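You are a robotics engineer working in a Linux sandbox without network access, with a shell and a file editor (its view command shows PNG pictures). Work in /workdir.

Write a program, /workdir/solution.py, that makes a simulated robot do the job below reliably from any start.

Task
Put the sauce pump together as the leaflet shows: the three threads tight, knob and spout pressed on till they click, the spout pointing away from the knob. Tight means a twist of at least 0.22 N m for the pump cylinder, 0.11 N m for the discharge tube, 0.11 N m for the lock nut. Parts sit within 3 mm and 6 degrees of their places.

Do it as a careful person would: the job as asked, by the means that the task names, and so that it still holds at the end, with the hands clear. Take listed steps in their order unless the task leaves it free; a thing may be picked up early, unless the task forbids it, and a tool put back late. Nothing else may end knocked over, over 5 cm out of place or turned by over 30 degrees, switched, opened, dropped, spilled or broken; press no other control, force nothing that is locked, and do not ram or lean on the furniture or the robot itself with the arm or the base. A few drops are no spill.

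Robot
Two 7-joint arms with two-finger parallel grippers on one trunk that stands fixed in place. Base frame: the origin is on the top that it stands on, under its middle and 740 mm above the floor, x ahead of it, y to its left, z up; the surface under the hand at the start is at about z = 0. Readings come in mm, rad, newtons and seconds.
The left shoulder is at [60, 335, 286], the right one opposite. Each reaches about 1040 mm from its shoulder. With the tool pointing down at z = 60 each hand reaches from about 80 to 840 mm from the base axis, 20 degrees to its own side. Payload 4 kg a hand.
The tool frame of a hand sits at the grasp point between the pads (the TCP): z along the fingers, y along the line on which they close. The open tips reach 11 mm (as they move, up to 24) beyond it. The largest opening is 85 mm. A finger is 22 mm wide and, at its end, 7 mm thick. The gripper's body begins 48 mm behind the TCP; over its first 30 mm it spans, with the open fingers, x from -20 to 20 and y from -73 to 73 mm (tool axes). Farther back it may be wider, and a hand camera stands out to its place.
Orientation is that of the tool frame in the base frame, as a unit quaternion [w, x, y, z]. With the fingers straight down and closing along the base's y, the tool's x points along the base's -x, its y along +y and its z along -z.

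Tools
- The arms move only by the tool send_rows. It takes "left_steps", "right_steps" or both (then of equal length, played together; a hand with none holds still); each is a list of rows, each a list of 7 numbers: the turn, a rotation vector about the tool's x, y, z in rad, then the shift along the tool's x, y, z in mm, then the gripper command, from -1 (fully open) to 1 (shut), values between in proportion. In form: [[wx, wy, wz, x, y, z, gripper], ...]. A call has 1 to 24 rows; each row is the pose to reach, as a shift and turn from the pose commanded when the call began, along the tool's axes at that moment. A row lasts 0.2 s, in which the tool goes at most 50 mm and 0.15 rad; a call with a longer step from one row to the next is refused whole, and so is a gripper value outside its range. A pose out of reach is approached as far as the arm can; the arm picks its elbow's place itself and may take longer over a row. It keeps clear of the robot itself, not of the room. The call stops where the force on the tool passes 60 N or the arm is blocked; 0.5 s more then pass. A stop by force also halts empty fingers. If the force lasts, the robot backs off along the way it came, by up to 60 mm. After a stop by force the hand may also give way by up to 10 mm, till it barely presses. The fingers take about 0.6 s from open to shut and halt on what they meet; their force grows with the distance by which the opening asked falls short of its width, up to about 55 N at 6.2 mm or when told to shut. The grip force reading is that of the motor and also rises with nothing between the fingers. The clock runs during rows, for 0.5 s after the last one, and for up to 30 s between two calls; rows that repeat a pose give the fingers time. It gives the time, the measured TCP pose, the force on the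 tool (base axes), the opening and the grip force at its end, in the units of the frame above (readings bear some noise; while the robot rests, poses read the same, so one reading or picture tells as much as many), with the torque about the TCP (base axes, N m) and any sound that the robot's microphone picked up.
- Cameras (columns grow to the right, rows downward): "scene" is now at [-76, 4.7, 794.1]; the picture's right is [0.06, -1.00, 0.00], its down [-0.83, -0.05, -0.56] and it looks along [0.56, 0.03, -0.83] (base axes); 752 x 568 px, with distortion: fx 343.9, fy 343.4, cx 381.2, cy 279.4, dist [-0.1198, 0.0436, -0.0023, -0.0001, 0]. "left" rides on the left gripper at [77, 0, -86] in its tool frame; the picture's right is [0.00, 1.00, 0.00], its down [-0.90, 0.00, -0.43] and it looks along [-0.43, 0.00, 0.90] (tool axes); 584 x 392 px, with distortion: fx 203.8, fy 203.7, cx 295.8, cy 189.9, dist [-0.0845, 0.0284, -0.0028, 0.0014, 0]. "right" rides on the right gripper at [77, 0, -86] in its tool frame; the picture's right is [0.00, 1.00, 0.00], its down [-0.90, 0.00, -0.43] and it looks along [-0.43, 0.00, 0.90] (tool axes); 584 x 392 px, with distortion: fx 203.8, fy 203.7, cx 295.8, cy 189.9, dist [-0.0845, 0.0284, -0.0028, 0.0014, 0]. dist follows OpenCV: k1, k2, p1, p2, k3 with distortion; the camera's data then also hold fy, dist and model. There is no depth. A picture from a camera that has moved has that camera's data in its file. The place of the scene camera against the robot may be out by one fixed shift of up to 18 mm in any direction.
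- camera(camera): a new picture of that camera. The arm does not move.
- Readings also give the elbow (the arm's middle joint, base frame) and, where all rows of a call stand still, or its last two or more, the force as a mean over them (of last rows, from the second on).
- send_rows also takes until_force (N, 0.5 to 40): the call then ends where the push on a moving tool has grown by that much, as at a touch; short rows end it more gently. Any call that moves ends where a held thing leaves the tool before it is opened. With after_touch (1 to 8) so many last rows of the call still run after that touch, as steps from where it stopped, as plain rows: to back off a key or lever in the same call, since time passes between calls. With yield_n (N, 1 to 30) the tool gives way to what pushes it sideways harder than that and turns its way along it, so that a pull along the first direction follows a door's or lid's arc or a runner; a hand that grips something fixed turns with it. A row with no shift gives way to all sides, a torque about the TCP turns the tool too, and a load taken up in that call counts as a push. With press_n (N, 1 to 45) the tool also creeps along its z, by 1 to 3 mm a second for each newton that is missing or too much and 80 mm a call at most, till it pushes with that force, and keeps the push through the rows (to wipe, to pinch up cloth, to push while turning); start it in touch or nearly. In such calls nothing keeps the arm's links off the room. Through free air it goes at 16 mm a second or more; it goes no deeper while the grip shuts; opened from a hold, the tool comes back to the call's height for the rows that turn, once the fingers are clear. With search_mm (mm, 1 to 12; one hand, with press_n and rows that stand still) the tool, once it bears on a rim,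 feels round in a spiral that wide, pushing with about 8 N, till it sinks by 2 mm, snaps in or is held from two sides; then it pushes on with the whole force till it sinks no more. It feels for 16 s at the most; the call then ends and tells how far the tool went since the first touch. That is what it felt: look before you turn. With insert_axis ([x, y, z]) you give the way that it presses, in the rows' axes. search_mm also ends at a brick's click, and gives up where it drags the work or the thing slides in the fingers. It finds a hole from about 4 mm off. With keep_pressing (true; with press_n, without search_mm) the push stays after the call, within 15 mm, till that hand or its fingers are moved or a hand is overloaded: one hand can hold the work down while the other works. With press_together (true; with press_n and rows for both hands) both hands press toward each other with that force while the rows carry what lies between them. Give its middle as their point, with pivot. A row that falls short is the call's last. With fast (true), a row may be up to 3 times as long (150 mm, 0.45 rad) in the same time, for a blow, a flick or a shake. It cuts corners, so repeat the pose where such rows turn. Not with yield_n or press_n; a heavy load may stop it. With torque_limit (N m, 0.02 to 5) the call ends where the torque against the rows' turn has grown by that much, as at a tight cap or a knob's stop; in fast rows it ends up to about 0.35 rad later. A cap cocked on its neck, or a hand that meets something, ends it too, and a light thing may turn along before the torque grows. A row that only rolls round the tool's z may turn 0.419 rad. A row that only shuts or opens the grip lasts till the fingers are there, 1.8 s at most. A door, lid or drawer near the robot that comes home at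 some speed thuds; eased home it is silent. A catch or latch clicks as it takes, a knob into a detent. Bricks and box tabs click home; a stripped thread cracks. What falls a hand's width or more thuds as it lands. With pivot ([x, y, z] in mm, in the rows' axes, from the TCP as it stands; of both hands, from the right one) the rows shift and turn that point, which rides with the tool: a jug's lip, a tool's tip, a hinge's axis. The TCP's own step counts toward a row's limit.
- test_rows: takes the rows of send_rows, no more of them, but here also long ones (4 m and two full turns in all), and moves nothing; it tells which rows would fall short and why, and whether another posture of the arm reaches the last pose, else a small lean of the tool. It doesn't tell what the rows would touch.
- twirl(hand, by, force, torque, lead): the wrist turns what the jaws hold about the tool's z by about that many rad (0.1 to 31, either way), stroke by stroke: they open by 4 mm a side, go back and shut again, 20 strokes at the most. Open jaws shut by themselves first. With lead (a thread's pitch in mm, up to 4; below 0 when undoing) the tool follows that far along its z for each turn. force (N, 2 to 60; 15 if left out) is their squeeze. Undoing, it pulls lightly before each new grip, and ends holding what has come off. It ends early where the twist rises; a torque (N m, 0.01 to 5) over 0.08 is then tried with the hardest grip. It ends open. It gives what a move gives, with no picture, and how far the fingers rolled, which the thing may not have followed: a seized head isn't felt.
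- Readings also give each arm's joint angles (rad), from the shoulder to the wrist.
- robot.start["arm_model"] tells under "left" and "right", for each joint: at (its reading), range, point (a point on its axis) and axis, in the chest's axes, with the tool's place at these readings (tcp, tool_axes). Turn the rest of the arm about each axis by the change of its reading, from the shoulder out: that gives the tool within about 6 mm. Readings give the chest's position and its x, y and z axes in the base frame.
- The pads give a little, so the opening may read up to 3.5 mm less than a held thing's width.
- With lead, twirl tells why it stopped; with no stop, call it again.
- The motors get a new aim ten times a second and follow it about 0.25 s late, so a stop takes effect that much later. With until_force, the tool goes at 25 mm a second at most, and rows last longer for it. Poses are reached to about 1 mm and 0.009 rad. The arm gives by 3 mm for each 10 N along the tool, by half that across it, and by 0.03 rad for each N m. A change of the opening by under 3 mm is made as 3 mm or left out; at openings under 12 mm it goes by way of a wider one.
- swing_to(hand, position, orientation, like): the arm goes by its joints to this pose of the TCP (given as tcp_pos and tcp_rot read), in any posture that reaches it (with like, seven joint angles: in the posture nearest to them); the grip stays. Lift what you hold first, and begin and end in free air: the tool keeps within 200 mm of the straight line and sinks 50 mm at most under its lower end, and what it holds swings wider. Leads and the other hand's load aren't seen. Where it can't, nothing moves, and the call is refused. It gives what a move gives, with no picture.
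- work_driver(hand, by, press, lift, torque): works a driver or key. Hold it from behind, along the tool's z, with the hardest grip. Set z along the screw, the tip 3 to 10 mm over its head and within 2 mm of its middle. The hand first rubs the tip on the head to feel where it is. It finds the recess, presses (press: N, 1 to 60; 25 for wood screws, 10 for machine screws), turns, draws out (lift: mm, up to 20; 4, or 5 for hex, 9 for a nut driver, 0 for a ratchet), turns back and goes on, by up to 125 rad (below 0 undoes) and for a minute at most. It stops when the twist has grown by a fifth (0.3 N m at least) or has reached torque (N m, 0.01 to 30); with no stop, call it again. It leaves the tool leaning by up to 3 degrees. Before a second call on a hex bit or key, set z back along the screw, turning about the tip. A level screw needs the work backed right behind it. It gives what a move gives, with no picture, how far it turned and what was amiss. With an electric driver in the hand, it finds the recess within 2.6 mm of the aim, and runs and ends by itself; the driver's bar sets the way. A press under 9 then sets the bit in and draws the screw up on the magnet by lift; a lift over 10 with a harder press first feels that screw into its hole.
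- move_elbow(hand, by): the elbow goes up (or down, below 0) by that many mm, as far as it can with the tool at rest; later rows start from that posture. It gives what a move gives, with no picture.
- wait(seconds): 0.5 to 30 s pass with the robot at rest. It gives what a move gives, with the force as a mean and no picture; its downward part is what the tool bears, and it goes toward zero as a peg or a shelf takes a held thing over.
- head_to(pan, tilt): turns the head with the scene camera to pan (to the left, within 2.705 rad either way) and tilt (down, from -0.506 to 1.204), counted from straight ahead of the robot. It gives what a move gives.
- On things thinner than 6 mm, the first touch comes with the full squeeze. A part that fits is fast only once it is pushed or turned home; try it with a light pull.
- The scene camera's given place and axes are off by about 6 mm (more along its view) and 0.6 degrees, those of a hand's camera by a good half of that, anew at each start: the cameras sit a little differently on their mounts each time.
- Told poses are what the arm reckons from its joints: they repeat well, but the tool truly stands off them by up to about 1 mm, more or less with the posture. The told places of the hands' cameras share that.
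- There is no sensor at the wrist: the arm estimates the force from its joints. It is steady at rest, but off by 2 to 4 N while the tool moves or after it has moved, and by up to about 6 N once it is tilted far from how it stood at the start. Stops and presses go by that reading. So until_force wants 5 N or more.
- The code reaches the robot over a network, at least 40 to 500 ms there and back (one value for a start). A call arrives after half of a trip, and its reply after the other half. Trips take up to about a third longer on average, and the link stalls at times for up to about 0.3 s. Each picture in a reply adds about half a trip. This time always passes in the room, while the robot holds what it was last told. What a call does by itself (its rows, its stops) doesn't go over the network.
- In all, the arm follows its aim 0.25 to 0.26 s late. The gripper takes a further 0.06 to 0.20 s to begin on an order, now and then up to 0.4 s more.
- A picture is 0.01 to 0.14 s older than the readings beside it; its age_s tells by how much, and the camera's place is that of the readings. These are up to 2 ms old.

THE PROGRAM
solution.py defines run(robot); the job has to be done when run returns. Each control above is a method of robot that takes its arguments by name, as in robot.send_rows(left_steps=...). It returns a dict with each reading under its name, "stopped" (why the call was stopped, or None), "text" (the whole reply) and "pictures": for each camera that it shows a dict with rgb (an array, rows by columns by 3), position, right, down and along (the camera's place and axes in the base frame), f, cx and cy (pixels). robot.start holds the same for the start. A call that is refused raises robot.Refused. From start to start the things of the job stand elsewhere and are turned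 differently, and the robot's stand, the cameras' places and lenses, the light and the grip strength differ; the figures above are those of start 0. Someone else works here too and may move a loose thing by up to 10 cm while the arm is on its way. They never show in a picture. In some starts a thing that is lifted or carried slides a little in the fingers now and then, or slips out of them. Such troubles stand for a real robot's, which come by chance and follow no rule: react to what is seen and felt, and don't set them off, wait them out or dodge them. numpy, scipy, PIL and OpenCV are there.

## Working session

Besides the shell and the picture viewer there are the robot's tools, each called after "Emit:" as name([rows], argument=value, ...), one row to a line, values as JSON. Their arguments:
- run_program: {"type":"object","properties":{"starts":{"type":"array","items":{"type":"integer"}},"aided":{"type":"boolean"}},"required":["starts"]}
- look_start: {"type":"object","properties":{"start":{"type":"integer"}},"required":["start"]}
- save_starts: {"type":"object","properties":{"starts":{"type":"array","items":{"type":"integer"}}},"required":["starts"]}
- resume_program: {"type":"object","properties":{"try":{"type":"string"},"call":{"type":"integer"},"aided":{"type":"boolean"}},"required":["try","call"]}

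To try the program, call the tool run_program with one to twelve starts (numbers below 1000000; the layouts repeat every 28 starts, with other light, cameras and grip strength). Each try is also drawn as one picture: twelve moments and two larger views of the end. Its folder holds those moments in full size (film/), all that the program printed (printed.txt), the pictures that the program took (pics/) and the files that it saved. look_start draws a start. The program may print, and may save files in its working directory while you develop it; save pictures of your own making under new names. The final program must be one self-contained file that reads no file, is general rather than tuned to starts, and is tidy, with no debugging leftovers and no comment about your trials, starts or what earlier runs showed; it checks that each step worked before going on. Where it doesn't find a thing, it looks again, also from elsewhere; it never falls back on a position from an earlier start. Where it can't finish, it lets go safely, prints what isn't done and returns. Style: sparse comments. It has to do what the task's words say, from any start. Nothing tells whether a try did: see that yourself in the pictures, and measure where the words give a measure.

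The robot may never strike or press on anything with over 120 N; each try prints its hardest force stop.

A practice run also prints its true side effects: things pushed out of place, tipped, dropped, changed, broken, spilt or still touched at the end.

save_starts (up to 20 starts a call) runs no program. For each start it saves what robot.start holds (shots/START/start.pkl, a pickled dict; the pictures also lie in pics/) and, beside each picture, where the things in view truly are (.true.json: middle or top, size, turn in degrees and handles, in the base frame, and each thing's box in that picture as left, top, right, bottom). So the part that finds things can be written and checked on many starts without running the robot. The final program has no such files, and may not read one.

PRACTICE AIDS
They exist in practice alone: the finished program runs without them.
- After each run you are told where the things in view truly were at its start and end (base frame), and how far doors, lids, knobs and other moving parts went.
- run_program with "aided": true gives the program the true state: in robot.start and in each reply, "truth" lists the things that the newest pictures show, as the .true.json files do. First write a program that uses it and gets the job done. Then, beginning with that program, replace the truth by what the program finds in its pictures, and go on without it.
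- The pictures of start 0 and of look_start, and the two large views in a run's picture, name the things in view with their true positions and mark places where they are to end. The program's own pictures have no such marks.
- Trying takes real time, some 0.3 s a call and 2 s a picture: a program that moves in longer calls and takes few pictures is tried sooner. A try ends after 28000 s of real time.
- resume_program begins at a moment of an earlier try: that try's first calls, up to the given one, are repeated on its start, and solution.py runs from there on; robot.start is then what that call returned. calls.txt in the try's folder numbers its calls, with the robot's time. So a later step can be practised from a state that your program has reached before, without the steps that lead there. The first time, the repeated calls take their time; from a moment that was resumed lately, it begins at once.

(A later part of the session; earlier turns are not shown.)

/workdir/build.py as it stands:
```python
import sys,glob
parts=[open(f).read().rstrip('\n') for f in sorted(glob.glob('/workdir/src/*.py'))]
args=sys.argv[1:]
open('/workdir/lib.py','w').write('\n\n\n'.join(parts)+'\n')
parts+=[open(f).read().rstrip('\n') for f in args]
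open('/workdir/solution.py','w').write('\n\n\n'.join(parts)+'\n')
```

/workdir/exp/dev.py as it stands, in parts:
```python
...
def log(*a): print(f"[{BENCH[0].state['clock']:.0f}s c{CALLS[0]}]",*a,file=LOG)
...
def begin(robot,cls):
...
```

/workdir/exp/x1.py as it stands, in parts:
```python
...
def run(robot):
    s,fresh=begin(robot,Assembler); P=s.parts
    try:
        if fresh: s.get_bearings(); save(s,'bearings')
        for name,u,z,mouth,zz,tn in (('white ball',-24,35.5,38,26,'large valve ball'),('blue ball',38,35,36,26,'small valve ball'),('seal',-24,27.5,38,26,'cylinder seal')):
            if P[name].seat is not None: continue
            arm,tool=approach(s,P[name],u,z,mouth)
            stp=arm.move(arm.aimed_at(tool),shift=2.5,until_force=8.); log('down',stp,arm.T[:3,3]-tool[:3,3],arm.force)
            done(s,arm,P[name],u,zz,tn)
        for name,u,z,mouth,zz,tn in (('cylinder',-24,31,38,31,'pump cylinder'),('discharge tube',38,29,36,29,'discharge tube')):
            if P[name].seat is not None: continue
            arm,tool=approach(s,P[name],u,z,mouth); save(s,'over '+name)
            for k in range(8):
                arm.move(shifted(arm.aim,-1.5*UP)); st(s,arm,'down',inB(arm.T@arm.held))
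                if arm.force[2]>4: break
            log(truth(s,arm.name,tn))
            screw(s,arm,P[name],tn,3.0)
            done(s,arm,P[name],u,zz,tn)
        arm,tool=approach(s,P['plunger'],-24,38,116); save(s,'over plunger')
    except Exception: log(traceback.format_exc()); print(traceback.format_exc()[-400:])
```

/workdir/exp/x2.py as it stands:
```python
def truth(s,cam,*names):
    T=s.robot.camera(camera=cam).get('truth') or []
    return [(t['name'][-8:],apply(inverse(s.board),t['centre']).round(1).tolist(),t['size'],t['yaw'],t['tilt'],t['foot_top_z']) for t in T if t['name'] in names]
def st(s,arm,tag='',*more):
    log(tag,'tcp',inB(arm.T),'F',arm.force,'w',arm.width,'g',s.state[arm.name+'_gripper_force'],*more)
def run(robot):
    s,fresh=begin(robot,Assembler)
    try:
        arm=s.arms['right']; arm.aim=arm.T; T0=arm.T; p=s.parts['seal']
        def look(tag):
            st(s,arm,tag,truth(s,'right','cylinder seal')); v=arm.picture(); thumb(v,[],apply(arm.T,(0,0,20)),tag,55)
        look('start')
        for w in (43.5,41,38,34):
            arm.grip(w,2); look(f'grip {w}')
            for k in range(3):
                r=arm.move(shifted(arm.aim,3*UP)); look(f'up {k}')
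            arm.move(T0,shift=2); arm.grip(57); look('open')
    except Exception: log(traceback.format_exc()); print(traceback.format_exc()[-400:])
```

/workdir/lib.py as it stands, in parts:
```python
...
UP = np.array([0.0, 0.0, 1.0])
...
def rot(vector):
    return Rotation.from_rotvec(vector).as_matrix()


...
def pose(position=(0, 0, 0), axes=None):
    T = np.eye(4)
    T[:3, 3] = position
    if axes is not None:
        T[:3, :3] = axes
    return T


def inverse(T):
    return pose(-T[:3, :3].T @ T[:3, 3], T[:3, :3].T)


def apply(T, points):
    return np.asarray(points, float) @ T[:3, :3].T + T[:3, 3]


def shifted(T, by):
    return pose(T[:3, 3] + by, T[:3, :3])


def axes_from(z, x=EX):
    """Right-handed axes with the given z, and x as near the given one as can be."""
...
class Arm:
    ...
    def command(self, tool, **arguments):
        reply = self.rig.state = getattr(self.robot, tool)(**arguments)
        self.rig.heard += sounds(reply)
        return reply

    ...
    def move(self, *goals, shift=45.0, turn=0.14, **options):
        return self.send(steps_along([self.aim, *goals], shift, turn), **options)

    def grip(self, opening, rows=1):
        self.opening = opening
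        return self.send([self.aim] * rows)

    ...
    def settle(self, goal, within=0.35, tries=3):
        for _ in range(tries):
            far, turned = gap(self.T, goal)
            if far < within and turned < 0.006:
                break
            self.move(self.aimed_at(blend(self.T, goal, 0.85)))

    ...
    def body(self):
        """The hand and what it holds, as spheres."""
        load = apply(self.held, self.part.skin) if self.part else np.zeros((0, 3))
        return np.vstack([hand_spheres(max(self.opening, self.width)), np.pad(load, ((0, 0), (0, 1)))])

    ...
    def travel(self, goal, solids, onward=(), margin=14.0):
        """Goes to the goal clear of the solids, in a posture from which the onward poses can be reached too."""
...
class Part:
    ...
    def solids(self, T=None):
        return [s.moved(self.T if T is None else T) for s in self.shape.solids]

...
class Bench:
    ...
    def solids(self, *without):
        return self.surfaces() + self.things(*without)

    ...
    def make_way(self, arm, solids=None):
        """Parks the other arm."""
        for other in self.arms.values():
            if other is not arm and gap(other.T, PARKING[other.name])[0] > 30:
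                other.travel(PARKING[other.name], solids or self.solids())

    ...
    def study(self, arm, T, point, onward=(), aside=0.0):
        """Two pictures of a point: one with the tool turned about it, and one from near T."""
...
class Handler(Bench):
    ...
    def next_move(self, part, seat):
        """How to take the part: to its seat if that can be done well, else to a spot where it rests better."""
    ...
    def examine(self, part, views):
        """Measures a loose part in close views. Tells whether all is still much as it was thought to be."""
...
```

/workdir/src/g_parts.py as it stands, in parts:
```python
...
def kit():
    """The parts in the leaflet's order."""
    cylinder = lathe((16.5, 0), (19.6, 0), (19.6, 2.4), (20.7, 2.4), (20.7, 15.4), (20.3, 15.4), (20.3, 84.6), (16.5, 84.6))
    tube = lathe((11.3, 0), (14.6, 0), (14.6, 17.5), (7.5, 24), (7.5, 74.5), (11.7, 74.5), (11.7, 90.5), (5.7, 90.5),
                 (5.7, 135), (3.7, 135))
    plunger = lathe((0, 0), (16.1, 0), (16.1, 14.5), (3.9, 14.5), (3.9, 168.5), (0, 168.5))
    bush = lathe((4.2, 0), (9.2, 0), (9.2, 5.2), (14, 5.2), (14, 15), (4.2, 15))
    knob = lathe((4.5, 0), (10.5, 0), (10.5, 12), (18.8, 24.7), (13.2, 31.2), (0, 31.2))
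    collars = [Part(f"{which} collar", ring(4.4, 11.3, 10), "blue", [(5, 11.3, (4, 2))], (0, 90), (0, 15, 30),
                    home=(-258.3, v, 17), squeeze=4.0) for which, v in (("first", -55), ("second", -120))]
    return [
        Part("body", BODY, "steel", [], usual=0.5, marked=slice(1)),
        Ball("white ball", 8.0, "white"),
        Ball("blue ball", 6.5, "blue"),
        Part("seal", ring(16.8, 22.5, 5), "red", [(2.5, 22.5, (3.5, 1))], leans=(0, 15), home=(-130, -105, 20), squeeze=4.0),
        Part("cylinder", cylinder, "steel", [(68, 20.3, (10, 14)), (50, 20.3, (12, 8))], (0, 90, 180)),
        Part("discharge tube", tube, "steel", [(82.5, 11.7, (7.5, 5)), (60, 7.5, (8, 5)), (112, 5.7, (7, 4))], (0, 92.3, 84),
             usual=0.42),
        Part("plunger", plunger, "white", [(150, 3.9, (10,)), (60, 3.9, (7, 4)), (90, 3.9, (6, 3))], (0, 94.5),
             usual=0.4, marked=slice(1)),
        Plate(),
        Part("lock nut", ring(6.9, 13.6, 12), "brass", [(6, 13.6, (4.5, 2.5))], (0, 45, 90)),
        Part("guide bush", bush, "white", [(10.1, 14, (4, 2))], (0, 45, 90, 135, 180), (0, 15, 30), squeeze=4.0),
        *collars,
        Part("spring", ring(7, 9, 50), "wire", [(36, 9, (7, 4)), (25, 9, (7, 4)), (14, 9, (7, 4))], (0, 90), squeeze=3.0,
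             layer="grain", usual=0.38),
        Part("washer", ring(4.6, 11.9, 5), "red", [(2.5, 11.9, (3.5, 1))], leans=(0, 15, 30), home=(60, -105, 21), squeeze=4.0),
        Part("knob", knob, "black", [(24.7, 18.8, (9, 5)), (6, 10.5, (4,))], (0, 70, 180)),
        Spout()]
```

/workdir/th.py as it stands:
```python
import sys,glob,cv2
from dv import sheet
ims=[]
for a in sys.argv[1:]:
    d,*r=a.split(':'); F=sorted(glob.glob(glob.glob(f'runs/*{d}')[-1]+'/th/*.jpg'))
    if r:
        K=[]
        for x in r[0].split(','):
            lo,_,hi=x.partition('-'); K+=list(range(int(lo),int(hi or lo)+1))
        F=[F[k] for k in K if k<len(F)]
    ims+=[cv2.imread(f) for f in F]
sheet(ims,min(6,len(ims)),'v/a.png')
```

```bash
cd /workdir && cat runs/019_start8/log.txt | cut -d' ' -f3- | sed 's/\.0,/,/g; s/\.0\]/]/g' | cut -c1-300; python3 th.py 019_start8
```

```text
start tcp [-129.5 -103.9   43. ] F [-1.1 -1.8  2.4] w 57.1 g 0.1 [('der seal', [-130.5, -104.5, 22.8], [45, 45, 5], 135, 0, [20, 25])]
grip 43.5 tcp [-129.5 -104.    43.1] F [-1.  -1.9  2.3] w 44.0 g 2.6 [('der seal', [-130.5, -104.5, 22.8], [45, 45, 5], 135, 0, [20, 25])]
up 0 tcp [-129.5 -103.8   46.7] F [-0.8 -1.2  1.1] w 43.1 g 0.1 [('der seal', [-130.5, -104.5, 22.8], [45, 45, 5], 135, 0, [20, 25])]
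up 1 tcp [-129.5 -103.9   49.5] F [-0.3 -0.2  0.8] w 43.1 g 0.1 [('der seal', [-130.5, -104.5, 22.8], [45, 45, 5], 135, 0, [20, 25])]
up 2 tcp [-129.3 -103.6   52.6] F [-1.   0.7  0.5] w 43.1 g 0.0 [('der seal', [-130.5, -104.5, 22.8], [45, 45, 5], 135, 0, [20, 25])]
open tcp [-129.5 -103.6   43.1] F [-1.5  0.3  2.3] w 56.3 g 0.2 [('der seal', [-130.5, -104.5, 22.8], [45, 45, 5], 135, 0, [20, 25])]
grip 41 tcp [-129.5 -103.7   43.2] F [-1.6  0.1  2.5] w 44.0 g 11.2 [('der seal', [-130.5, -104.5, 22.8], [45, 45, 5], 135, 0, [20, 25])]
  > send_rows {} stopped in row 1 (right hand): the held thing left the tool; the commanded pose is now the measured one
up 0 tcp [-129.3 -103.8   46.5] F [-1.1  0.5  2.2] w 40.9 g 0.3 [('der seal', [-129.8, -105.3, 23.8], [45, 45, 5], 134, 6, [19, 30])]
up 1 tcp [-129.5 -104.1   49.8] F [-2.3 -0.3  1.4] w 40.3 g 0.0 [('der seal', [-129.8, -105.3, 22.8], [45, 45, 5], 134, 0, [20, 25])]
up 2 tcp [-129.2 -103.6   52.8] F [-2.1 -0.5  1.4] w 40.3 g 0.1 [('der seal', [-129.8, -105.3, 22.8], [45, 45, 5], 134, 0, [20, 25])]
open tcp [-129.4 -104.1   46.8] F [-1.3 -1.2  2. ] w 56.3 g 0.0 [('der seal', [-129.8, -105.3, 22.8], [45, 45, 5], 134, 0, [20, 25])]
grip 38 tcp [-129.5 -104.2   47.5] F [-1.2 -0.9  4.9] w 37.5 g 0.5 [('der seal', [-129.8, -105.3, 22.8], [45, 45, 5], 134, 0, [20, 25])]
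up 0 tcp [-129.5 -104.2   47.5] F [-1.3 -1.   5.1] w 37.5 g 0.0 [('der seal', [-129.8, -105.3, 22.8], [45, 45, 5], 134, 0, [20, 25])]
up 1 tcp [-129.3 -103.8   48.5] F [-1.4 -0.6  1.6] w 37.5 g 0.0 [('der seal', [-129.8, -105.3, 22.8], [45, 45, 5], 134, 0, [20, 25])]
up 2 tcp [-129.3 -103.6   52. ] F [-1.1 -0.3  0.8] w 37.5 g 0.0 [('der seal', [-129.8, -105.3, 22.8], [45, 45, 5], 134, 0, [20, 25])]
open tcp [-129.3 -103.9   47.3] F [-0.8 -0.3  3.3] w 56.8 g 0.1 [('der seal', [-130.5, -106, 22.8], [45, 45, 5], 134, 0, [20, 25])]
grip 34 tcp [-129.2 -104.1   48. ] F [-0.7 -0.9  3.2] w 33.6 g 0.1 [('der seal', [-130.5, -106, 22.8], [45, 45, 5], 134, 0, [20, 25])]
up 0 tcp [-129.1 -104.    47.9] F [-1.1 -1.2  5. ] w 33.9 g 0.5 [('der seal', [-130.5, -106, 22.8], [45, 45, 5], 134, 0, [20, 25])]
up 1 tcp [-129.1 -103.8   48.3] F [-0.6 -1.   1.9] w 33.6 g 0.1 [('der seal', [-129.8, -105.3, 22.8], [45, 45, 5], 134, 0, [20, 25])]
up 2 tcp [-129.  -104.    52.5] F [-0.5 -0.4  0.2] w 33.6 g 0.0 [('der seal', [-129.8, -105.3, 22.8], [45, 45, 5], 134, 0, [20, 25])]
open tcp [-129.1 -104.2   47.6] F [ 0.  -0.5  1. ] w 56.8 g 0.1 [('der seal', [-129.8, -105.3, 22.8], [45, 45, 5], 134, 0, [20, 25])]
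```

View /workdir/v/a.png

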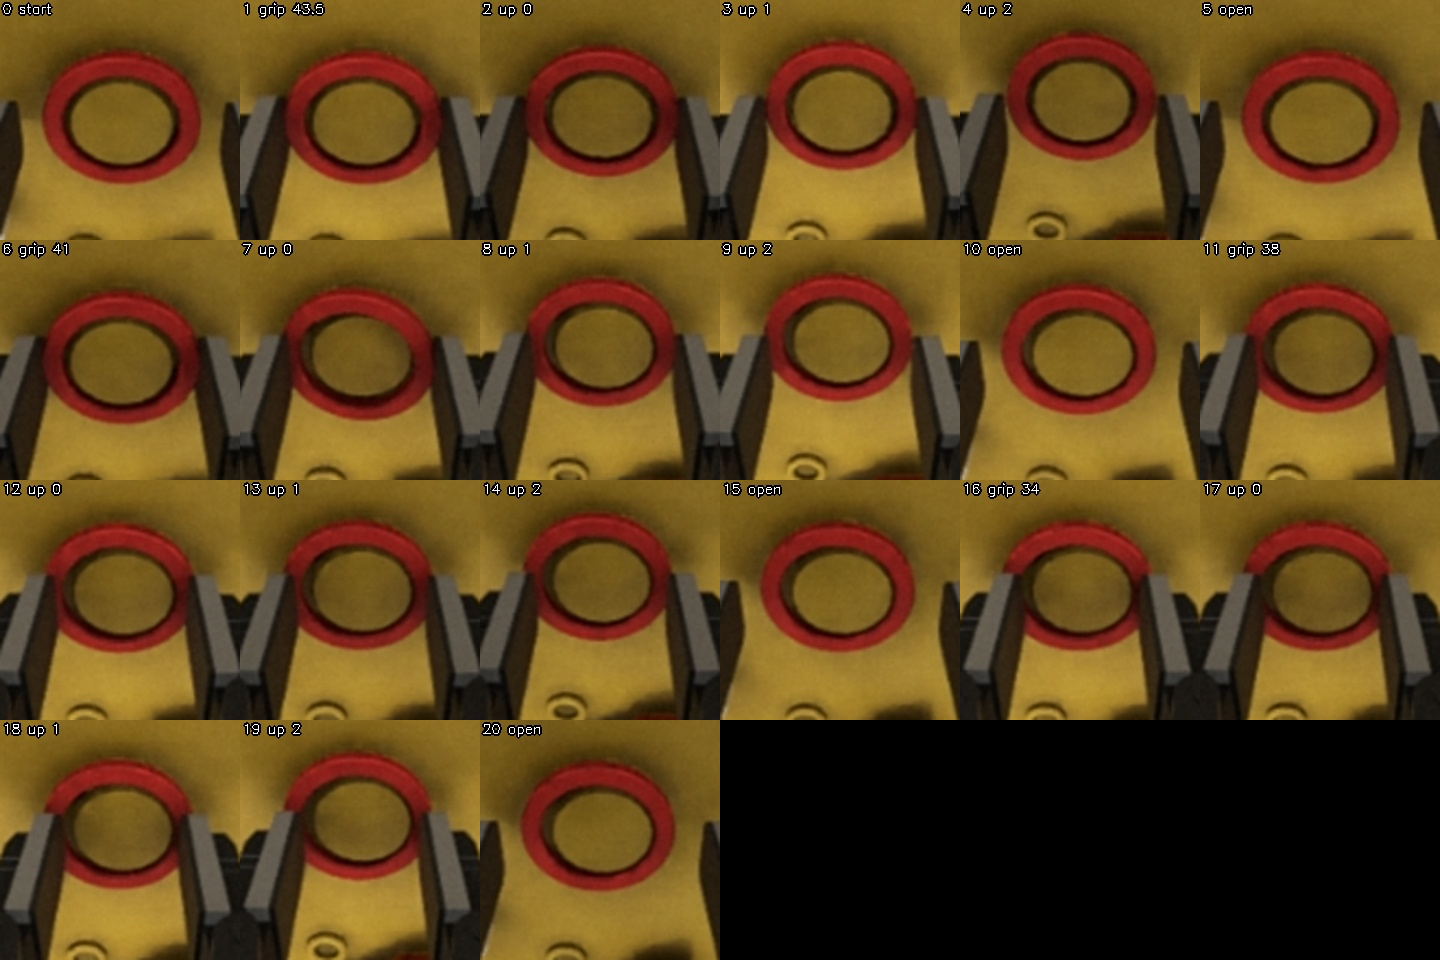

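```bash
cd /workdir && python3 - <<'EOF'
def sub(path,old,new,count=1):
    s=open(path).read(); assert old in s,(path,old); open(path,'w').write(s.replace(old,new,count))
sub('src/g_parts.py',"[(2.5, 22.5, (3.5, 1))]","[(2.5, 22.5, (5.5,))]")
sub('src/g_parts.py',"[(2.5, 11.9, (3.5, 1))]","[(2.5, 11.9, (5,))]")
sub('exp/x1.py',"('seal',-24,27.5,38","('seal',-24,31.5,38")
EOF
python3 build.py exp/dev.py exp/x1.py; ls runs/018_start0 runs/018_start8 | grep ck
```

```text
ck_46.pkl
ck_68.pkl
ck_88.pkl
ck_48.pkl
ck_70.pkl
ck_93.pkl
```

Emit:
resume_program(try="018_start8", call=93, aided=true)

```text
start 8: the program ran to its end; ended at 250 s after 11 calls; force stops 0; side effects: none; picture: runs/020_start8/film.png
truly, at the start (base frame, mm): large valve ball middle [386.0, 27.0, 20.0], turned 72.0 degrees; cylinder seal middle [651.0, -28.0, 23.0], turned 135.0 degrees; plunger middle [610.0, -267.0, 96.0], turned 67.0 degrees; bridge plate middle [435.0, 230.0, 24.0], turned 135.0 degrees; guide bush middle [642.0, 41.0, 20.0], turned -141.0 degrees; gauging collar middle [752.0, -108.0, 22.0], turned 135.0 degrees; gauging collar middle [706.0, -154.0, 22.0], turned 135.0 degrees; return spring middle [358.0, -1.0, 37.0], turned 37.0 degrees; spring washer middle [516.0, 106.0, 24.0], turned 135.0 degrees; pump cylinder middle [772.0, -51.0, 33.0], turned -140.0 degrees; discharge tube middle [487.0, -130.0, 23.0], turned -84.0 degrees; lock nut middle [385.0, 156.0, 18.0], turned -30.0 degrees; pump knob middle [274.0, 277.0, 16.0], turned -16.0 degrees; pump spout middle [553.0, 14.0, 21.0], turned 164.0 degrees; sauce pump leaflet middle [318.0, -220.0, 133.0], turned 140.0 degrees; pump body middle [484.0, -10.0, 25.0], turned 135.0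 degrees
truly, at the end (base frame, mm): large valve ball middle [502.0, -28.0, 34.0], turned 71.0 degrees; cylinder seal middle [650.0, -28.0, 23.0], turned 133.0 degrees; plunger middle [610.0, -267.0, 96.0], turned 67.0 degrees; bridge plate middle [435.0, 230.0, 24.0], turned 135.0 degrees; guide bush middle [642.0, 41.0, 20.0], turned -141.0 degrees; gauging collar middle [752.0, -108.0, 22.0], turned 135.0 degrees; gauging collar middle [706.0, -154.0, 22.0], turned 135.0 degrees; return spring middle [358.0, -1.0, 37.0], turned 37.0 degrees; spring washer middle [516.0, 106.0, 24.0], turned 135.0 degrees; pump cylinder middle [772.0, -51.0, 33.0], turned -140.0 degrees; discharge tube middle [487.0, -130.0, 23.0], turned -84.0 degrees; lock nut middle [385.0, 156.0, 18.0], turned -30.0 degrees; pump knob middle [274.0, 277.0, 16.0], turned -16.0 degrees; pump spout middle [553.0, 14.0, 21.0], turned 164.0 degrees; pump drying board middle [516.0, 21.0, 13.0], turned 135.0 degrees; pump body middle [484.0, -10.0, 25.0], turned 135.0 degrees
approximate checkpoint ('018_start8', 226.4, '/workdir/runs/018_start8/ck_93.pkl')
ine 1563, in fetch
    taken = self.take(arm, part, way)
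  File "solution.py", line 1657, in g
    try: r=f(s,*a,**k)
           ~^^^^^^^^^^
  File "solution.py", line 1518, in take
    self.check_grip(arm)
    ~~~~~~~~~~~~~~~^^^^^
  File "solution.py", line 1523, in check_grip
    raise Trouble(f"the {arm.part.name} slipped from the fingers")
<run_path>.Trouble: the seal slipped from the fingers
```

```bash
cd /workdir && cat > lg.sh <<'EOF'
#!/bin/bash
cat runs/*$1/log.txt | sed -E 's/\.0([],) ])/\1/g; s/ +/ /g; s/np.float64//g' | cut -c1-${2:-230}
EOF
chmod +x lg.sh; ./lg.sh 020_start8
```

```text
[228s c93] plan seal 0.8s right final w 45 pitch 0 tool tilt 1 -> 0 from [-130. -105.2 22.6] t 0.8
[239s c98] examine seal 0.3s True [-129.7 -104.3 22.2] t 0.8 like 1.16 th [0, 1]
[248s c104] > send_rows {} stopped in row 3 (right hand): the held thing left the tool; the commanded pose is now the measured one
[250s c104] ! take the seal slipped from the fingers
[250s c104] Traceback (most recent call last):
 File "solution.py", line 1771, in run
 arm,tool=approach(s,P[name],u,z,mouth)
 ~~~~~~~~^^^^^^^^^^^^^^^^^^^^^
 File "solution.py", line 1729, in approach
 arm,seat=s.fetch(p,seat)
 ~~~~~~~^^^^^^^^
 File "solution.py", line 1563, in fetch
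 taken = self.take(arm, part, way)
 File "solution.py", line 1657, in g
 try: r=f(s,*a,**k)
 ~^^^^^^^^^^
 File "solution.py", line 1518, in take
 self.check_grip(arm)
 ~~~~~~~~~~~~~~~^^^^^
 File "solution.py", line 1523, in check_grip
 raise Trouble(f"the {arm.part.name} slipped from the fingers")
<run_path>.Trouble: the seal slipped from the fingers
```

```bash
cd /workdir && python3 - <<'EOF'
s=open('exp/x2.py').read()
old=s[s.index("        look('start')"):s.index("    except")]
new='''        look('start')
        for z,w in ((38.5,41),(36,41),(38.5,0),(38.5,43)):
            T0[2,3]=z; arm.move(T0,shift=3); arm.grip(w,2); look(f'grip {z} {w}')
            for k in range(4):
                r=arm.move(shifted(arm.aim,3*UP)); look(f'up {k}')
            if not r and arm.width>43: arm.move(T0,shift=2)
            arm.grip(57); look('open')
'''
open('exp/x2.py','w').write(s.replace(old,new))
EOF
python3 build.py exp/dev.py exp/x2.py
```

```text
(no output)
```

Emit:
resume_program(try="020_start8", call=102, aided=true)

```text
start 8: the program ran to its end; ended at 326 s after 79 calls; force stops 0; side effects: none; picture: runs/021_start8/film.png
truly, at the start (base frame, mm): large valve ball middle [386.0, 27.0, 20.0], turned 72.0 degrees; cylinder seal middle [651.0, -28.0, 23.0], turned 135.0 degrees; plunger middle [610.0, -267.0, 96.0], turned 67.0 degrees; bridge plate middle [435.0, 230.0, 24.0], turned 135.0 degrees; guide bush middle [642.0, 41.0, 20.0], turned -141.0 degrees; gauging collar middle [752.0, -108.0, 22.0], turned 135.0 degrees; gauging collar middle [706.0, -154.0, 22.0], turned 135.0 degrees; return spring middle [358.0, -1.0, 37.0], turned 37.0 degrees; spring washer middle [516.0, 106.0, 24.0], turned 135.0 degrees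; pump cylinder middle [772.0, -51.0, 33.0], turned -140.0 degrees; discharge tube middle [487.0, -130.0, 23.0], turned -84.0 degrees; lock nut middle [385.0, 156.0, 18.0], turned -30.0 degrees; pump knob middle [274.0, 277.0, 16.0], turned -16.0 degrees; pump spout middle [553.0, 14.0, 21.0], turned 164.0 degrees; sauce pump leaflet middle [318.0, -220.0, 133.0], turned 140.0 degrees; pump body middle [484.0, -10.0, 25.0], turned 135.0 degrees
truly, at the end (base frame, mm): large valve ball middle [502.0, -28.0, 34.0], turned 71.0 degrees; cylinder seal middle [624.0, -7.0, 21.0], turned 144.0 degrees; plunger middle [609.0, -267.0, 96.0], turned 67.0 degrees; bridge plate middle [435.0, 230.0, 24.0], turned 135.0 degrees; guide bush middle [642.0, 41.0, 20.0], turned -141.0 degrees; gauging collar middle [751.0, -108.0, 22.0], turned 135.0 degrees; gauging collar middle [706.0, -154.0, 22.0], turned 135.0 degrees; return spring middle [358.0, -1.0, 37.0], turned 37.0 degrees; spring washer middle [516.0, 106.0, 24.0], turned 135.0 degrees; pump cylinder middle [772.0, -51.0, 33.0], turned -140.0 degrees; discharge tube middle [487.0, -130.0, 23.0], turned -84.0 degrees; lock nut middle [385.0, 156.0, 18.0], turned -31.0 degrees; pump knob middle [274.0, 277.0, 16.0], turned -16.0 degrees; pump spout middle [553.0, 14.0, 21.0], turned 164.0 degrees; pump drying board middle [516.0, 21.0, 13.0], turned 135.0 degrees; pump body middle [484.0, -11.0, 25.0], turned 135.0 degrees
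approximate checkpoint ('018_start8', 226.4, '/workdir/runs/018_start8/ck_93.pkl')
```

```bash
cd /workdir && ./lg.sh 021_start8 | cut -d' ' -f3-; python3 th.py 021_start8:0-17
```

```text
start tcp [-130.3 -104.3 38.8] F [-0.3 -2. 1.7] w 57.1 g 0.1 [('der seal', [-130.5, -104.5, 22.8], [45, 45, 5], 135, 0, [20, 25])]
grip 38.5 41 tcp [-130. -104. 38.5] F [-0.4 -2. 1.6] w 44 g 10.7 [('der seal', [-129.8, -103.8, 22.8], [45, 45, 5], 135, 0, [20, 25])]
up 0 tcp [-130. -103.9 40.6] F [-1. -1.9 1.5] w 43.7 g 11.6 [('der seal', [-129.8, -103.8, 22.8], [45, 45, 5], 135, 0, [21, 26])]
up 1 tcp [-130.2 -103.9 46.7] F [-0.9 -1.4 4. ] w 40 g 0.4 [('der seal', [-130.5, -106, 22.8], [45, 45, 5], 134, 3, [20, 27])]
> send_rows {} stopped in row 1 (right hand): the held thing left the tool; the commanded pose is now the measured one
up 2 tcp [-130.1 -104. 46.8] F [-0.2 -0.7 1.4] w 40 g 0.1 [('der seal', [-129.8, -105.3, 22.8], [45, 45, 5], 133, 2, [20, 27])]
up 3 tcp [-130.1 -104. 50.1] F [-1. -0.8 1.6] w 40 g 0.1 [('der seal', [-129.8, -105.3, 22.8], [45, 45, 5], 133, 0, [20, 25])]
open tcp [-130.3 -104.2 49.6] F [-0.8 -0.9 1.7] w 56.8 g 0.1 [('der seal', [-129.8, -105.3, 22.8], [45, 45, 5], 133, 0, [20, 25])]
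grip 36 41 tcp [-130.3 -104.3 36.4] F [-0.2 0.2 2.3] w 43.1 g 8.1 [('der seal', [-130.5, -104.5, 22.8], [45, 45, 5], 132, 0, [20, 25])]
up 0 tcp [-130.1 -104.3 38.2] F [ 0.5 -0.7 0. ] w 42.3 g 4.4 [('der seal', [-130.5, -104.5, 23.8], [45, 45, 5], 132, 0, [21, 27])]
up 1 tcp [-130. -103.8 41.7] F [ 0.3 -0.3 0.7] w 42.3 g 3.4 [('der seal', [-129.8, -103.8, 22.8], [45, 45, 5], 133, 1, [20, 26])]
> send_rows {} stopped in row 1 (right hand): the held thing left the tool; the commanded pose is now the measured one
up 2 tcp [-130.1 -104.7 46.3] F [-1. 0.3 2.6] w 41.2 g 0.7 [('der seal', [-129.8, -105.3, 23.8], [45, 45, 5], 132, 6, [19, 30])]
up 3 tcp [-129.9 -104.8 49.9] F [-0.6 -0.3 -0.5] w 40.9 g 0 [('der seal', [-129.8, -105.3, 22.8], [45, 45, 5], 133, 0, [20, 25])]
open tcp [-129.9 -104.6 49.5] F [-0.5 -0.4 -0.5] w 56.8 g 0 [('der seal', [-129.8, -105.3, 22.8], [45, 45, 5], 133, 0, [20, 25])]
grip 38.5 0 tcp [-129.9 -104.5 38.6] F [-0.2 -0.3 4.7] w 43.1 g 41.2 [('der seal', [-130.5, -104.5, 22.8], [45, 45, 5], 133, 1, [20, 26])]
> send_rows {} stopped in row 1 (right hand): the held thing left the tool; the commanded pose is now the measured one
up 0 tcp [-130.4 -103.8 43.7] F [-3.1 -3.8 6.3] w 30 g 41.2 [('der seal', [-96.6, -100.3, 20.8], [45, 45, 5], 144, 163, [11, 30])]
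up 1 tcp [-130.3 -104. 44. ] F [-0.3 -0.5 4.2] w 30 g 41.8 [('der seal', [-96.6, -100.3, 20.8], [45, 45, 5], 144, 163, [11, 30])]
up 2 tcp [-130.3 -104.3 44.2] F [ 2.8 0.4 -2.6] w 29.7 g 41.8 [('der seal', [-96.6, -100.3, 20.8], [45, 45, 5], 144, 164, [11, 30])]
up 3 tcp [-130.3 -104.3 44.2] F [ 4.2 1. -5.7] w 29.7 g 41.6 [('der seal', [-96.6, -100.3, 20.8], [45, 45, 5], 144, 164, [11, 30])]
open tcp [-130.3 -103.9 44.2] F [ 0.3 -1.3 2. ] w 57.1 g 0.1 [('der seal', [-96.6, -100.3, 20.8], [45, 45, 5], 144, 164, [11, 30])]
grip 38.5 43 tcp [-130. -104.1 35.7] F [ 0.2 -0.5 2.5] w 43.1 g 0.1 [('der seal', [-96.6, -100.3, 20.8], [45, 45, 5], 144, 164, [11, 30])]
up 0 tcp [-129.9 -104.3 39. ] F [ 1.3 -0.2 1. ] w 43.1 g 0.1 [('der seal', [-96.6, -100.3, 20.8], [45, 45, 5], 144, 164, [11, 30])]
up 1 tcp [-129.9 -104.2 42. ] F [ 0.2 -0.6 0.3] w 43.1 g 0 [('der seal', [-96.6, -100.3, 20.8], [45, 45, 5], 144, 164, [11, 30])]
up 2 tcp [-129.7 -104. 44.9] F [-1.2 -0.6 1.8] w 43.1 g 0.1 [('der seal', [-96.6, -100.3, 20.8], [45, 45, 5], 144, 164, [11, 30])]
up 3 tcp [-129.9 -104.2 47.6] F [ 0. -0.3 1.6] w 43.1 g 0.1 [('der seal', [-96.6, -100.3, 20.8], [45, 45, 5], 144, 164, [11, 30])]
open tcp [-129.7 -104.1 35. ] F [ 0.9 -1. 2.8] w 57.1 g 0 [('der seal', [-96.6, -100.3, 20.8], [45, 45, 5], 144, 164, [11, 30])]
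```

View /workdir/v/a.png

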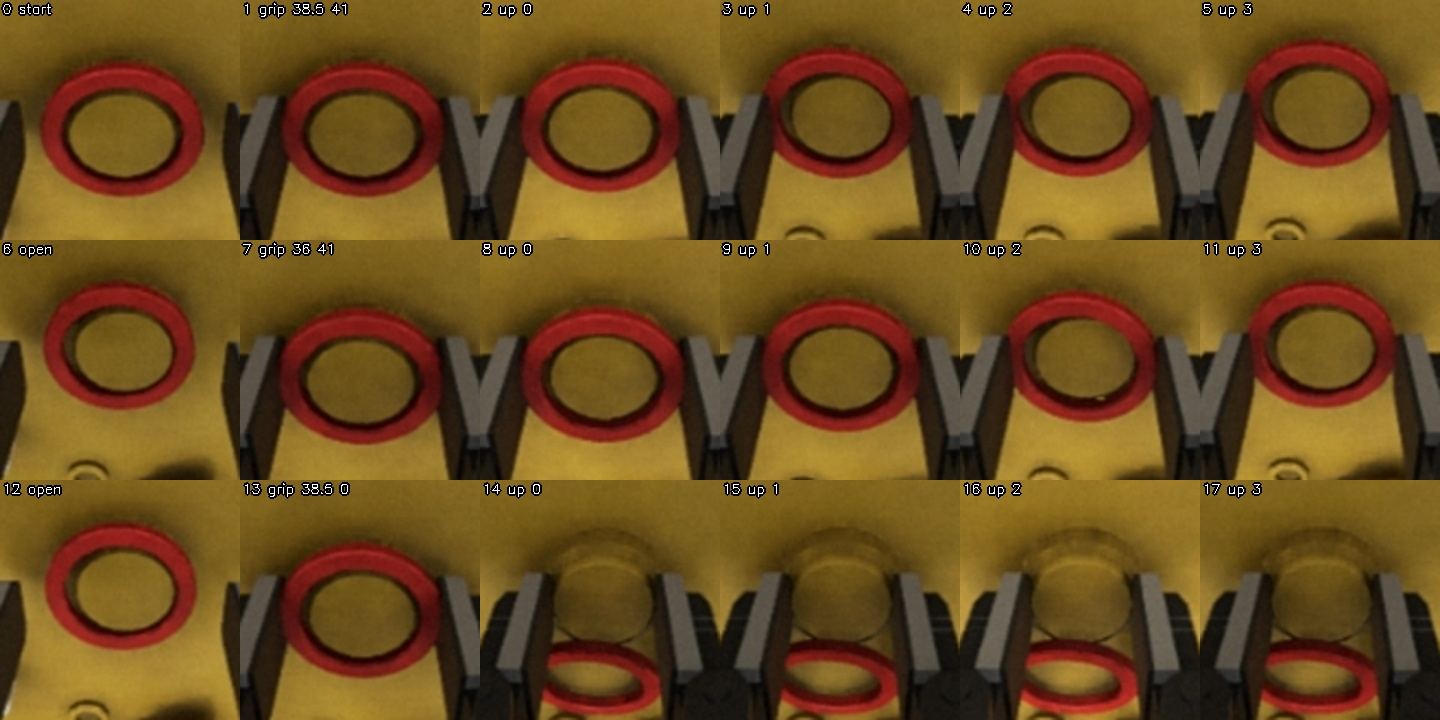

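```bash
cd /workdir && python3 - <<'EOF'
s=open('exp/x2.py').read()
old=s[s.index("        look('start')"):s.index("    except")]
new='''        T0[2,3]=37
        def seal():
            T=[t for t in s.robot.camera(camera='right')['truth'] if t['name']=='cylinder seal'][0]
            return apply(inverse(arm.T),T['centre']).round(1).tolist(),T['tilt'],arm.width,s.state['right_gripper_force']
        for w in (44.6,44.2,43.8,43.4,43.0,42.5,42,41):
          for sp in (8,):
            arm.aim=arm.T; arm.move(T0,shift=4); arm.grip(w); a=seal()
            r=arm.move(shifted(arm.aim,10*UP),shift=sp); b=seal(); arm.command('wait',seconds=3.); c=seal()
            log(w,sp,a,b,c)
            if c[0][2]<26: arm.move(T0,shift=4)
            arm.grip(57)
'''
open('exp/x2.py','w').write(s.replace(old,new))
EOF
python3 build.py exp/dev.py exp/x2.py
```

```text
(no output)
```

Emit:
resume_program(try="020_start8", call=102, aided=true)

```text
start 8: the program ran to its end; ended at 354 s after 72 calls; force stops 0; side effects: none; picture: runs/022_start8/film.png
truly, at the start (base frame, mm): large valve ball middle [386.0, 27.0, 20.0], turned 72.0 degrees; cylinder seal middle [651.0, -28.0, 23.0], turned 135.0 degrees; plunger middle [610.0, -267.0, 96.0], turned 67.0 degrees; bridge plate middle [435.0, 230.0, 24.0], turned 135.0 degrees; guide bush middle [642.0, 41.0, 20.0], turned -141.0 degrees; gauging collar middle [752.0, -108.0, 22.0], turned 135.0 degrees; gauging collar middle [706.0, -154.0, 22.0], turned 135.0 degrees; return spring middle [358.0, -1.0, 37.0], turned 37.0 degrees; spring washer middle [516.0, 106.0, 24.0], turned 135.0 degrees; pump cylinder middle [772.0, -51.0, 33.0], turned -140.0 degrees; discharge tube middle [487.0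, -130.0, 23.0], turned -84.0 degrees; lock nut middle [385.0, 156.0, 18.0], turned -30.0 degrees; pump knob middle [274.0, 277.0, 16.0], turned -16.0 degrees; pump spout middle [553.0, 14.0, 21.0], turned 164.0 degrees; sauce pump leaflet middle [318.0, -220.0, 133.0], turned 140.0 degrees; pump body middle [484.0, -10.0, 25.0], turned 135.0 degrees
truly, at the end (base frame, mm): large valve ball middle [502.0, -28.0, 34.0], turned 71.0 degrees; cylinder seal middle [648.0, -33.0, 23.0], turned 132.0 degrees; plunger middle [610.0, -267.0, 96.0], turned 67.0 degrees; bridge plate middle [435.0, 230.0, 24.0], turned 135.0 degrees; guide bush middle [642.0, 41.0, 20.0], turned -141.0 degrees; gauging collar middle [752.0, -108.0, 22.0], turned 135.0 degrees; gauging collar middle [706.0, -154.0, 22.0], turned 135.0 degrees; return spring middle [358.0, -1.0, 37.0], turned 37.0 degrees; spring washer middle [516.0, 106.0, 24.0], turned 135.0 degrees; pump cylinder middle [773.0, -50.0, 33.0], turned -140.0 degrees; discharge tube middle [487.0, -130.0, 23.0], turned -84.0 degrees; lock nut middle [385.0, 156.0, 18.0], turned -30.0 degrees; pump knob middle [274.0, 277.0, 16.0], turned -16.0 degrees; pump spout middle [553.0, 14.0, 21.0], turned 164.0 degrees; pump drying board middle [516.0, 21.0, 13.0], turned 135.0 degrees; pump body middle [484.0, -10.0, 25.0], turned 135.0 degrees
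approximate checkpoint ('018_start8', 226.4, '/workdir/runs/018_start8/ck_93.pkl')
```

```bash
cd /workdir && ./lg.sh 022_start8 | cut -d' ' -f3- | grep -v wait
```

```text
44.6 8 ([0.5, -0.4, 14.1], 0, 44.5, 0) ([0.9, -0.1, 24.4], 0, 44.5, 0.1) ([1, -0.1, 23.9], 0, 44.5, 0)
44.2 8 ([0.2, -0.4, 14.3], 0, 44.5, 0.1) ([-0.1, 0.2, 25], 0, 44.5, 0.1) ([-0, -0.1, 24.3], 0, 44.5, 0.1)
43.8 8 ([-0.2, 0, 13.9], 0, 43.7, 0.2) ([-0, -0.1, 14.7], 0, 43.7, 0.1) ([0, -0.1, 14.6], 0, 43.7, 0.1)
43.4 8 ([-0.1, -0.2, 14.1], 0, 43.7, 0.1) ([0, -0.2, 23.9], 0, 43.7, 0.2) ([0, -0.3, 23.5], 0, 43.7, 0)
43 8 ([0.6, -0.1, 13.9], 1, 43.1, 3) ([0.9, -0.5, 15.8], 1, 42.8, 1.2) ([1, -0.4, 15.5], 1, 42.8, 1.2)
42.5 8 ([-0.9, 0.2, 14.9], 1, 43.7, 3.8) ([-1.1, -0.1, 24.5], 0, 42.8, 1.4) ([-1.1, -0.1, 24.6], 0, 42.3, 0.1)
42 8 ([-1.4, 18.7, 3.4], 90, 42.3, 3.1) ([0, 6.3, 24], 15, 41.7, 0) ([-0.1, 6.1, 24.2], 15, 41.7, 0)
> send_rows {} stopped in row 2 (right hand): the held thing left the tool; the commanded pose is now the measured one
41 8 ([-0.1, 2.4, 8.8], 28, 44.8, 20.9) ([-0.1, 2.4, 8.9], 30, 44.8, 19.9) ([-0.1, 2.8, 7], 35, 44, 17)
> send_rows {} stopped in row 2 (right hand): the held thing left the tool; the commanded pose is now the measured one
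```

```bash
cd /workdir && python3 - <<'EOF'
s=open('exp/x2.py').read()
old=s[s.index("        for w in (44.6"):s.index("    except")]
new='''        for w in (43.0,43.6,42.6):
            arm.aim=arm.T; arm.move(T0,shift=4); arm.grip(w); a=seal()
            r=arm.move(shifted(arm.aim,14*UP),shift=8); b=seal(); log(w,a,b)
            if b[0][2]<20: break
            arm.grip(57)
        for w in (40,37,34,0):
            arm.grip(w); a=seal(); look(f'air {w}'); arm.command('wait',seconds=3.); b=seal(); look('later'); log('air',w,a,b)
            if b[0][2]>25: break
'''
open('exp/x2.py','w').write(s.replace(old,new))
EOF
python3 build.py exp/dev.py exp/x2.py
```

```text
(no output)
```

Emit:
resume_program(try="020_start8", call=102, aided=true)

```text
start 8: the program ran to its end; ended at 263 s after 13 calls; force stops 0; side effects: none; picture: runs/023_start8/film.png
truly, at the start (base frame, mm): large valve ball middle [386.0, 27.0, 20.0], turned 72.0 degrees; cylinder seal middle [651.0, -28.0, 23.0], turned 135.0 degrees; plunger middle [610.0, -267.0, 96.0], turned 67.0 degrees; bridge plate middle [435.0, 230.0, 24.0], turned 135.0 degrees; guide bush middle [642.0, 41.0, 20.0], turned -141.0 degrees; gauging collar middle [752.0, -108.0, 22.0], turned 135.0 degrees; gauging collar middle [706.0, -154.0, 22.0], turned 135.0 degrees; return spring middle [358.0, -1.0, 37.0], turned 37.0 degrees; spring washer middle [516.0, 106.0, 24.0], turned 135.0 degrees; pump cylinder middle [772.0, -51.0, 33.0], turned -140.0 degrees; discharge tube middle [487.0, -130.0, 23.0], turned -84.0 degrees; lock nut middle [385.0, 156.0, 18.0], turned -30.0 degrees; pump knob middle [274.0, 277.0, 16.0], turned -16.0 degrees; pump spout middle [553.0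, 14.0, 21.0], turned 164.0 degrees; sauce pump leaflet middle [318.0, -220.0, 133.0], turned 140.0 degrees; pump body middle [484.0, -10.0, 25.0], turned 135.0 degrees
truly, at the end (base frame, mm): large valve ball middle [502.0, -28.0, 34.0], turned 71.0 degrees; cylinder seal middle [651.0, -28.0, 23.0], turned 133.0 degrees; plunger middle [610.0, -267.0, 96.0], turned 67.0 degrees; bridge plate middle [435.0, 230.0, 24.0], turned 135.0 degrees; guide bush middle [642.0, 41.0, 20.0], turned -141.0 degrees; gauging collar middle [752.0, -108.0, 22.0], turned 135.0 degrees; gauging collar middle [706.0, -154.0, 22.0], turned 135.0 degrees; return spring middle [358.0, -1.0, 37.0], turned 37.0 degrees; spring washer middle [516.0, 106.0, 24.0], turned 135.0 degrees; pump cylinder middle [772.0, -51.0, 33.0], turned -140.0 degrees; discharge tube middle [487.0, -130.0, 23.0], turned -84.0 degrees; lock nut middle [385.0, 156.0, 18.0], turned -30.0 degrees; pump knob middle [274.0, 277.0, 16.0], turned -16.0 degrees; pump spout middle [553.0, 14.0, 21.0], turned 164.0 degrees; pump drying board middle [516.0, 21.0, 13.0], turned 135.0 degrees; pump body middle [484.0, -10.0, 25.0], turned 135.0 degrees
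approximate checkpoint ('018_start8', 226.4, '/workdir/runs/018_start8/ck_93.pkl')
```

```bash
cd /workdir && ./lg.sh 023_start8 | cut -d' ' -f3- | grep -v wait; python3 th.py 023_start8
```

```text
43 ([0.6, -0.5, 14], 0, 43.7, 0.7) ([0.7, 0, 15.2], 0, 43.7, 1)
air 40 tcp [-129.6 -104.2 50.3] F [-0.5 -1.2 0.4] w 39.5 g 0.1 [('der seal', [-130.5, -104.5, 22.8], [45, 45, 5], 133, 0, [20, 25])]
later tcp [-129.6 -104.2 50.3] F [-0.6 -1.1 0.3] w 39.5 g 0 [('der seal', [-130.5, -104.5, 22.8], [45, 45, 5], 133, 0, [20, 25])]
air 40 ([1, 0.1, 27.5], 0, 39.5, 0.1) ([1, 0.1, 27.5], 0, 39.5, 0)
```

View /workdir/v/a.png

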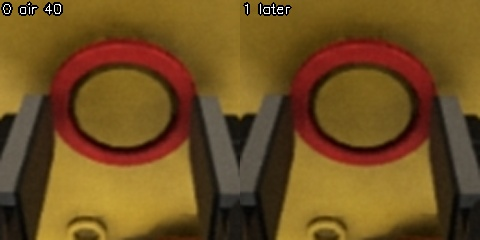

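```bash
cd /workdir && cat > exp/x2.py <<'EOF'
def run(robot):
    s,fresh=begin(robot,Assembler)
    try:
        p=s.parts['seal']; seat=s.body.T@pose((-24,0,31.5))
        (arm,way,p.T,end),final=s.next_move(p,seat); s.make_way(arm); arm.grip(70)
        tool=p.T@way[0]; V=s.study(arm,tool@pose((0,0,-50)),p.centre,[tool]); s.examine(p,V)
        c=p.centre; T0=pose((c[0],c[1],37.5),axes_from(-UP,tool[:3,0])); arm.opening=52; arm.travel(shifted(T0,30*UP),s.solids(),[T0])
        def seal():
            T=[t for t in s.robot.camera(camera=arm.name)['truth'] if t['name']=='cylinder seal'][0]
            yaw=np.degrees(np.arctan2(arm.T[1,1],arm.T[0,1]))
            return apply(inverse(arm.T),T['centre']).round(1).tolist(),T['tilt'],round((yaw-T['yaw'])%30),arm.width,s.state[arm.name+'_gripper_force'],T['yaw']
        for ang in (0,15,7,22):
          for w in (43.3,42.9,42.5,42.1,41.7):
            y=seal()[-1]; cur=np.degrees(np.arctan2(T0[1,1],T0[0,1])); d=(y+ang-cur+15)%30-15
            T1=pose(T0[:3,3],rot(UP*np.radians(d))@T0[:3,:3])
            arm.aim=arm.T; arm.move(T1,shift=6); arm.settle(T1,.5,2); arm.grip(w); a=seal()
            r=arm.move(shifted(arm.aim,10*UP),shift=8); b=seal(); arm.command('wait',seconds=4.); c=seal()
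            log(ang,w,'OK  ' if c[0][2]<20 else 'lost',a[:5],b[:5],c[:5])
            if c[0][2]<20: arm.move(shifted(T1,(c[0][2]-a[0][2]+.5)*UP),shift=4)
            arm.grip(52)
    except Exception: log(traceback.format_exc()); print(traceback.format_exc()[-400:])
EOF
python3 build.py exp/dev.py exp/x2.py
```

```text
(no output)
```

Emit:
resume_program(try="018_start8", call=93, aided=true)

```text
start 8: the program ran to its end; ended at 544 s after 215 calls; force stops 0; side effects: none; picture: runs/024_start8/film.png
truly, at the start (base frame, mm): large valve ball middle [386.0, 27.0, 20.0], turned 72.0 degrees; cylinder seal middle [651.0, -28.0, 23.0], turned 135.0 degrees; plunger middle [610.0, -267.0, 96.0], turned 67.0 degrees; bridge plate middle [435.0, 230.0, 24.0], turned 135.0 degrees; guide bush middle [642.0, 41.0, 20.0], turned -141.0 degrees; gauging collar middle [752.0, -108.0, 22.0], turned 135.0 degrees; gauging collar middle [706.0, -154.0, 22.0], turned 135.0 degrees; return spring middle [358.0, -1.0, 37.0], turned 37.0 degrees; spring washer middle [516.0, 106.0, 24.0], turned 135.0 degrees; pump cylinder middle [772.0, -51.0, 33.0], turned -140.0 degrees; discharge tube middle [487.0, -130.0, 23.0], turned -84.0 degrees; lock nut middle [385.0, 156.0, 18.0], turned -30.0 degrees; pump knob middle [274.0, 277.0, 16.0], turned -16.0 degrees; pump spout middle [553.0, 14.0, 21.0], turned 164.0 degrees; sauce pump leaflet middle [318.0, -220.0, 133.0], turned 140.0 degrees; pump body middle [484.0, -10.0, 25.0], turned 135.0 degrees
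truly, at the end (base frame, mm): large valve ball middle [502.0, -28.0, 34.0], turned 71.0 degrees; cylinder seal middle [652.0, -28.0, 23.0], turned 136.0 degrees; plunger middle [610.0, -267.0, 96.0], turned 67.0 degrees; bridge plate middle [435.0, 230.0, 24.0], turned 135.0 degrees; guide bush middle [642.0, 41.0, 20.0], turned -141.0 degrees; gauging collar middle [752.0, -108.0, 22.0], turned 135.0 degrees; gauging collar middle [706.0, -154.0, 22.0], turned 135.0 degrees; return spring middle [358.0, -1.0, 37.0], turned 37.0 degrees; spring washer middle [516.0, 106.0, 24.0], turned 135.0 degrees; pump cylinder middle [772.0, -51.0, 33.0], turned -140.0 degrees; discharge tube middle [487.0, -130.0, 23.0], turned -84.0 degrees; lock nut middle [385.0, 156.0, 18.0], turned -30.0 degrees; pump knob middle [274.0, 277.0, 16.0], turned -16.0 degrees; pump spout middle [553.0, 14.0, 21.0], turned 164.0 degrees; pump drying board middle [516.0, 21.0, 13.0], turned 135.0 degrees; pump body middle [484.0, -10.0, 25.0], turned 135.0 degrees
approximate checkpoint ('018_start8', 226.4, '/workdir/runs/018_start8/ck_93.pkl')
```

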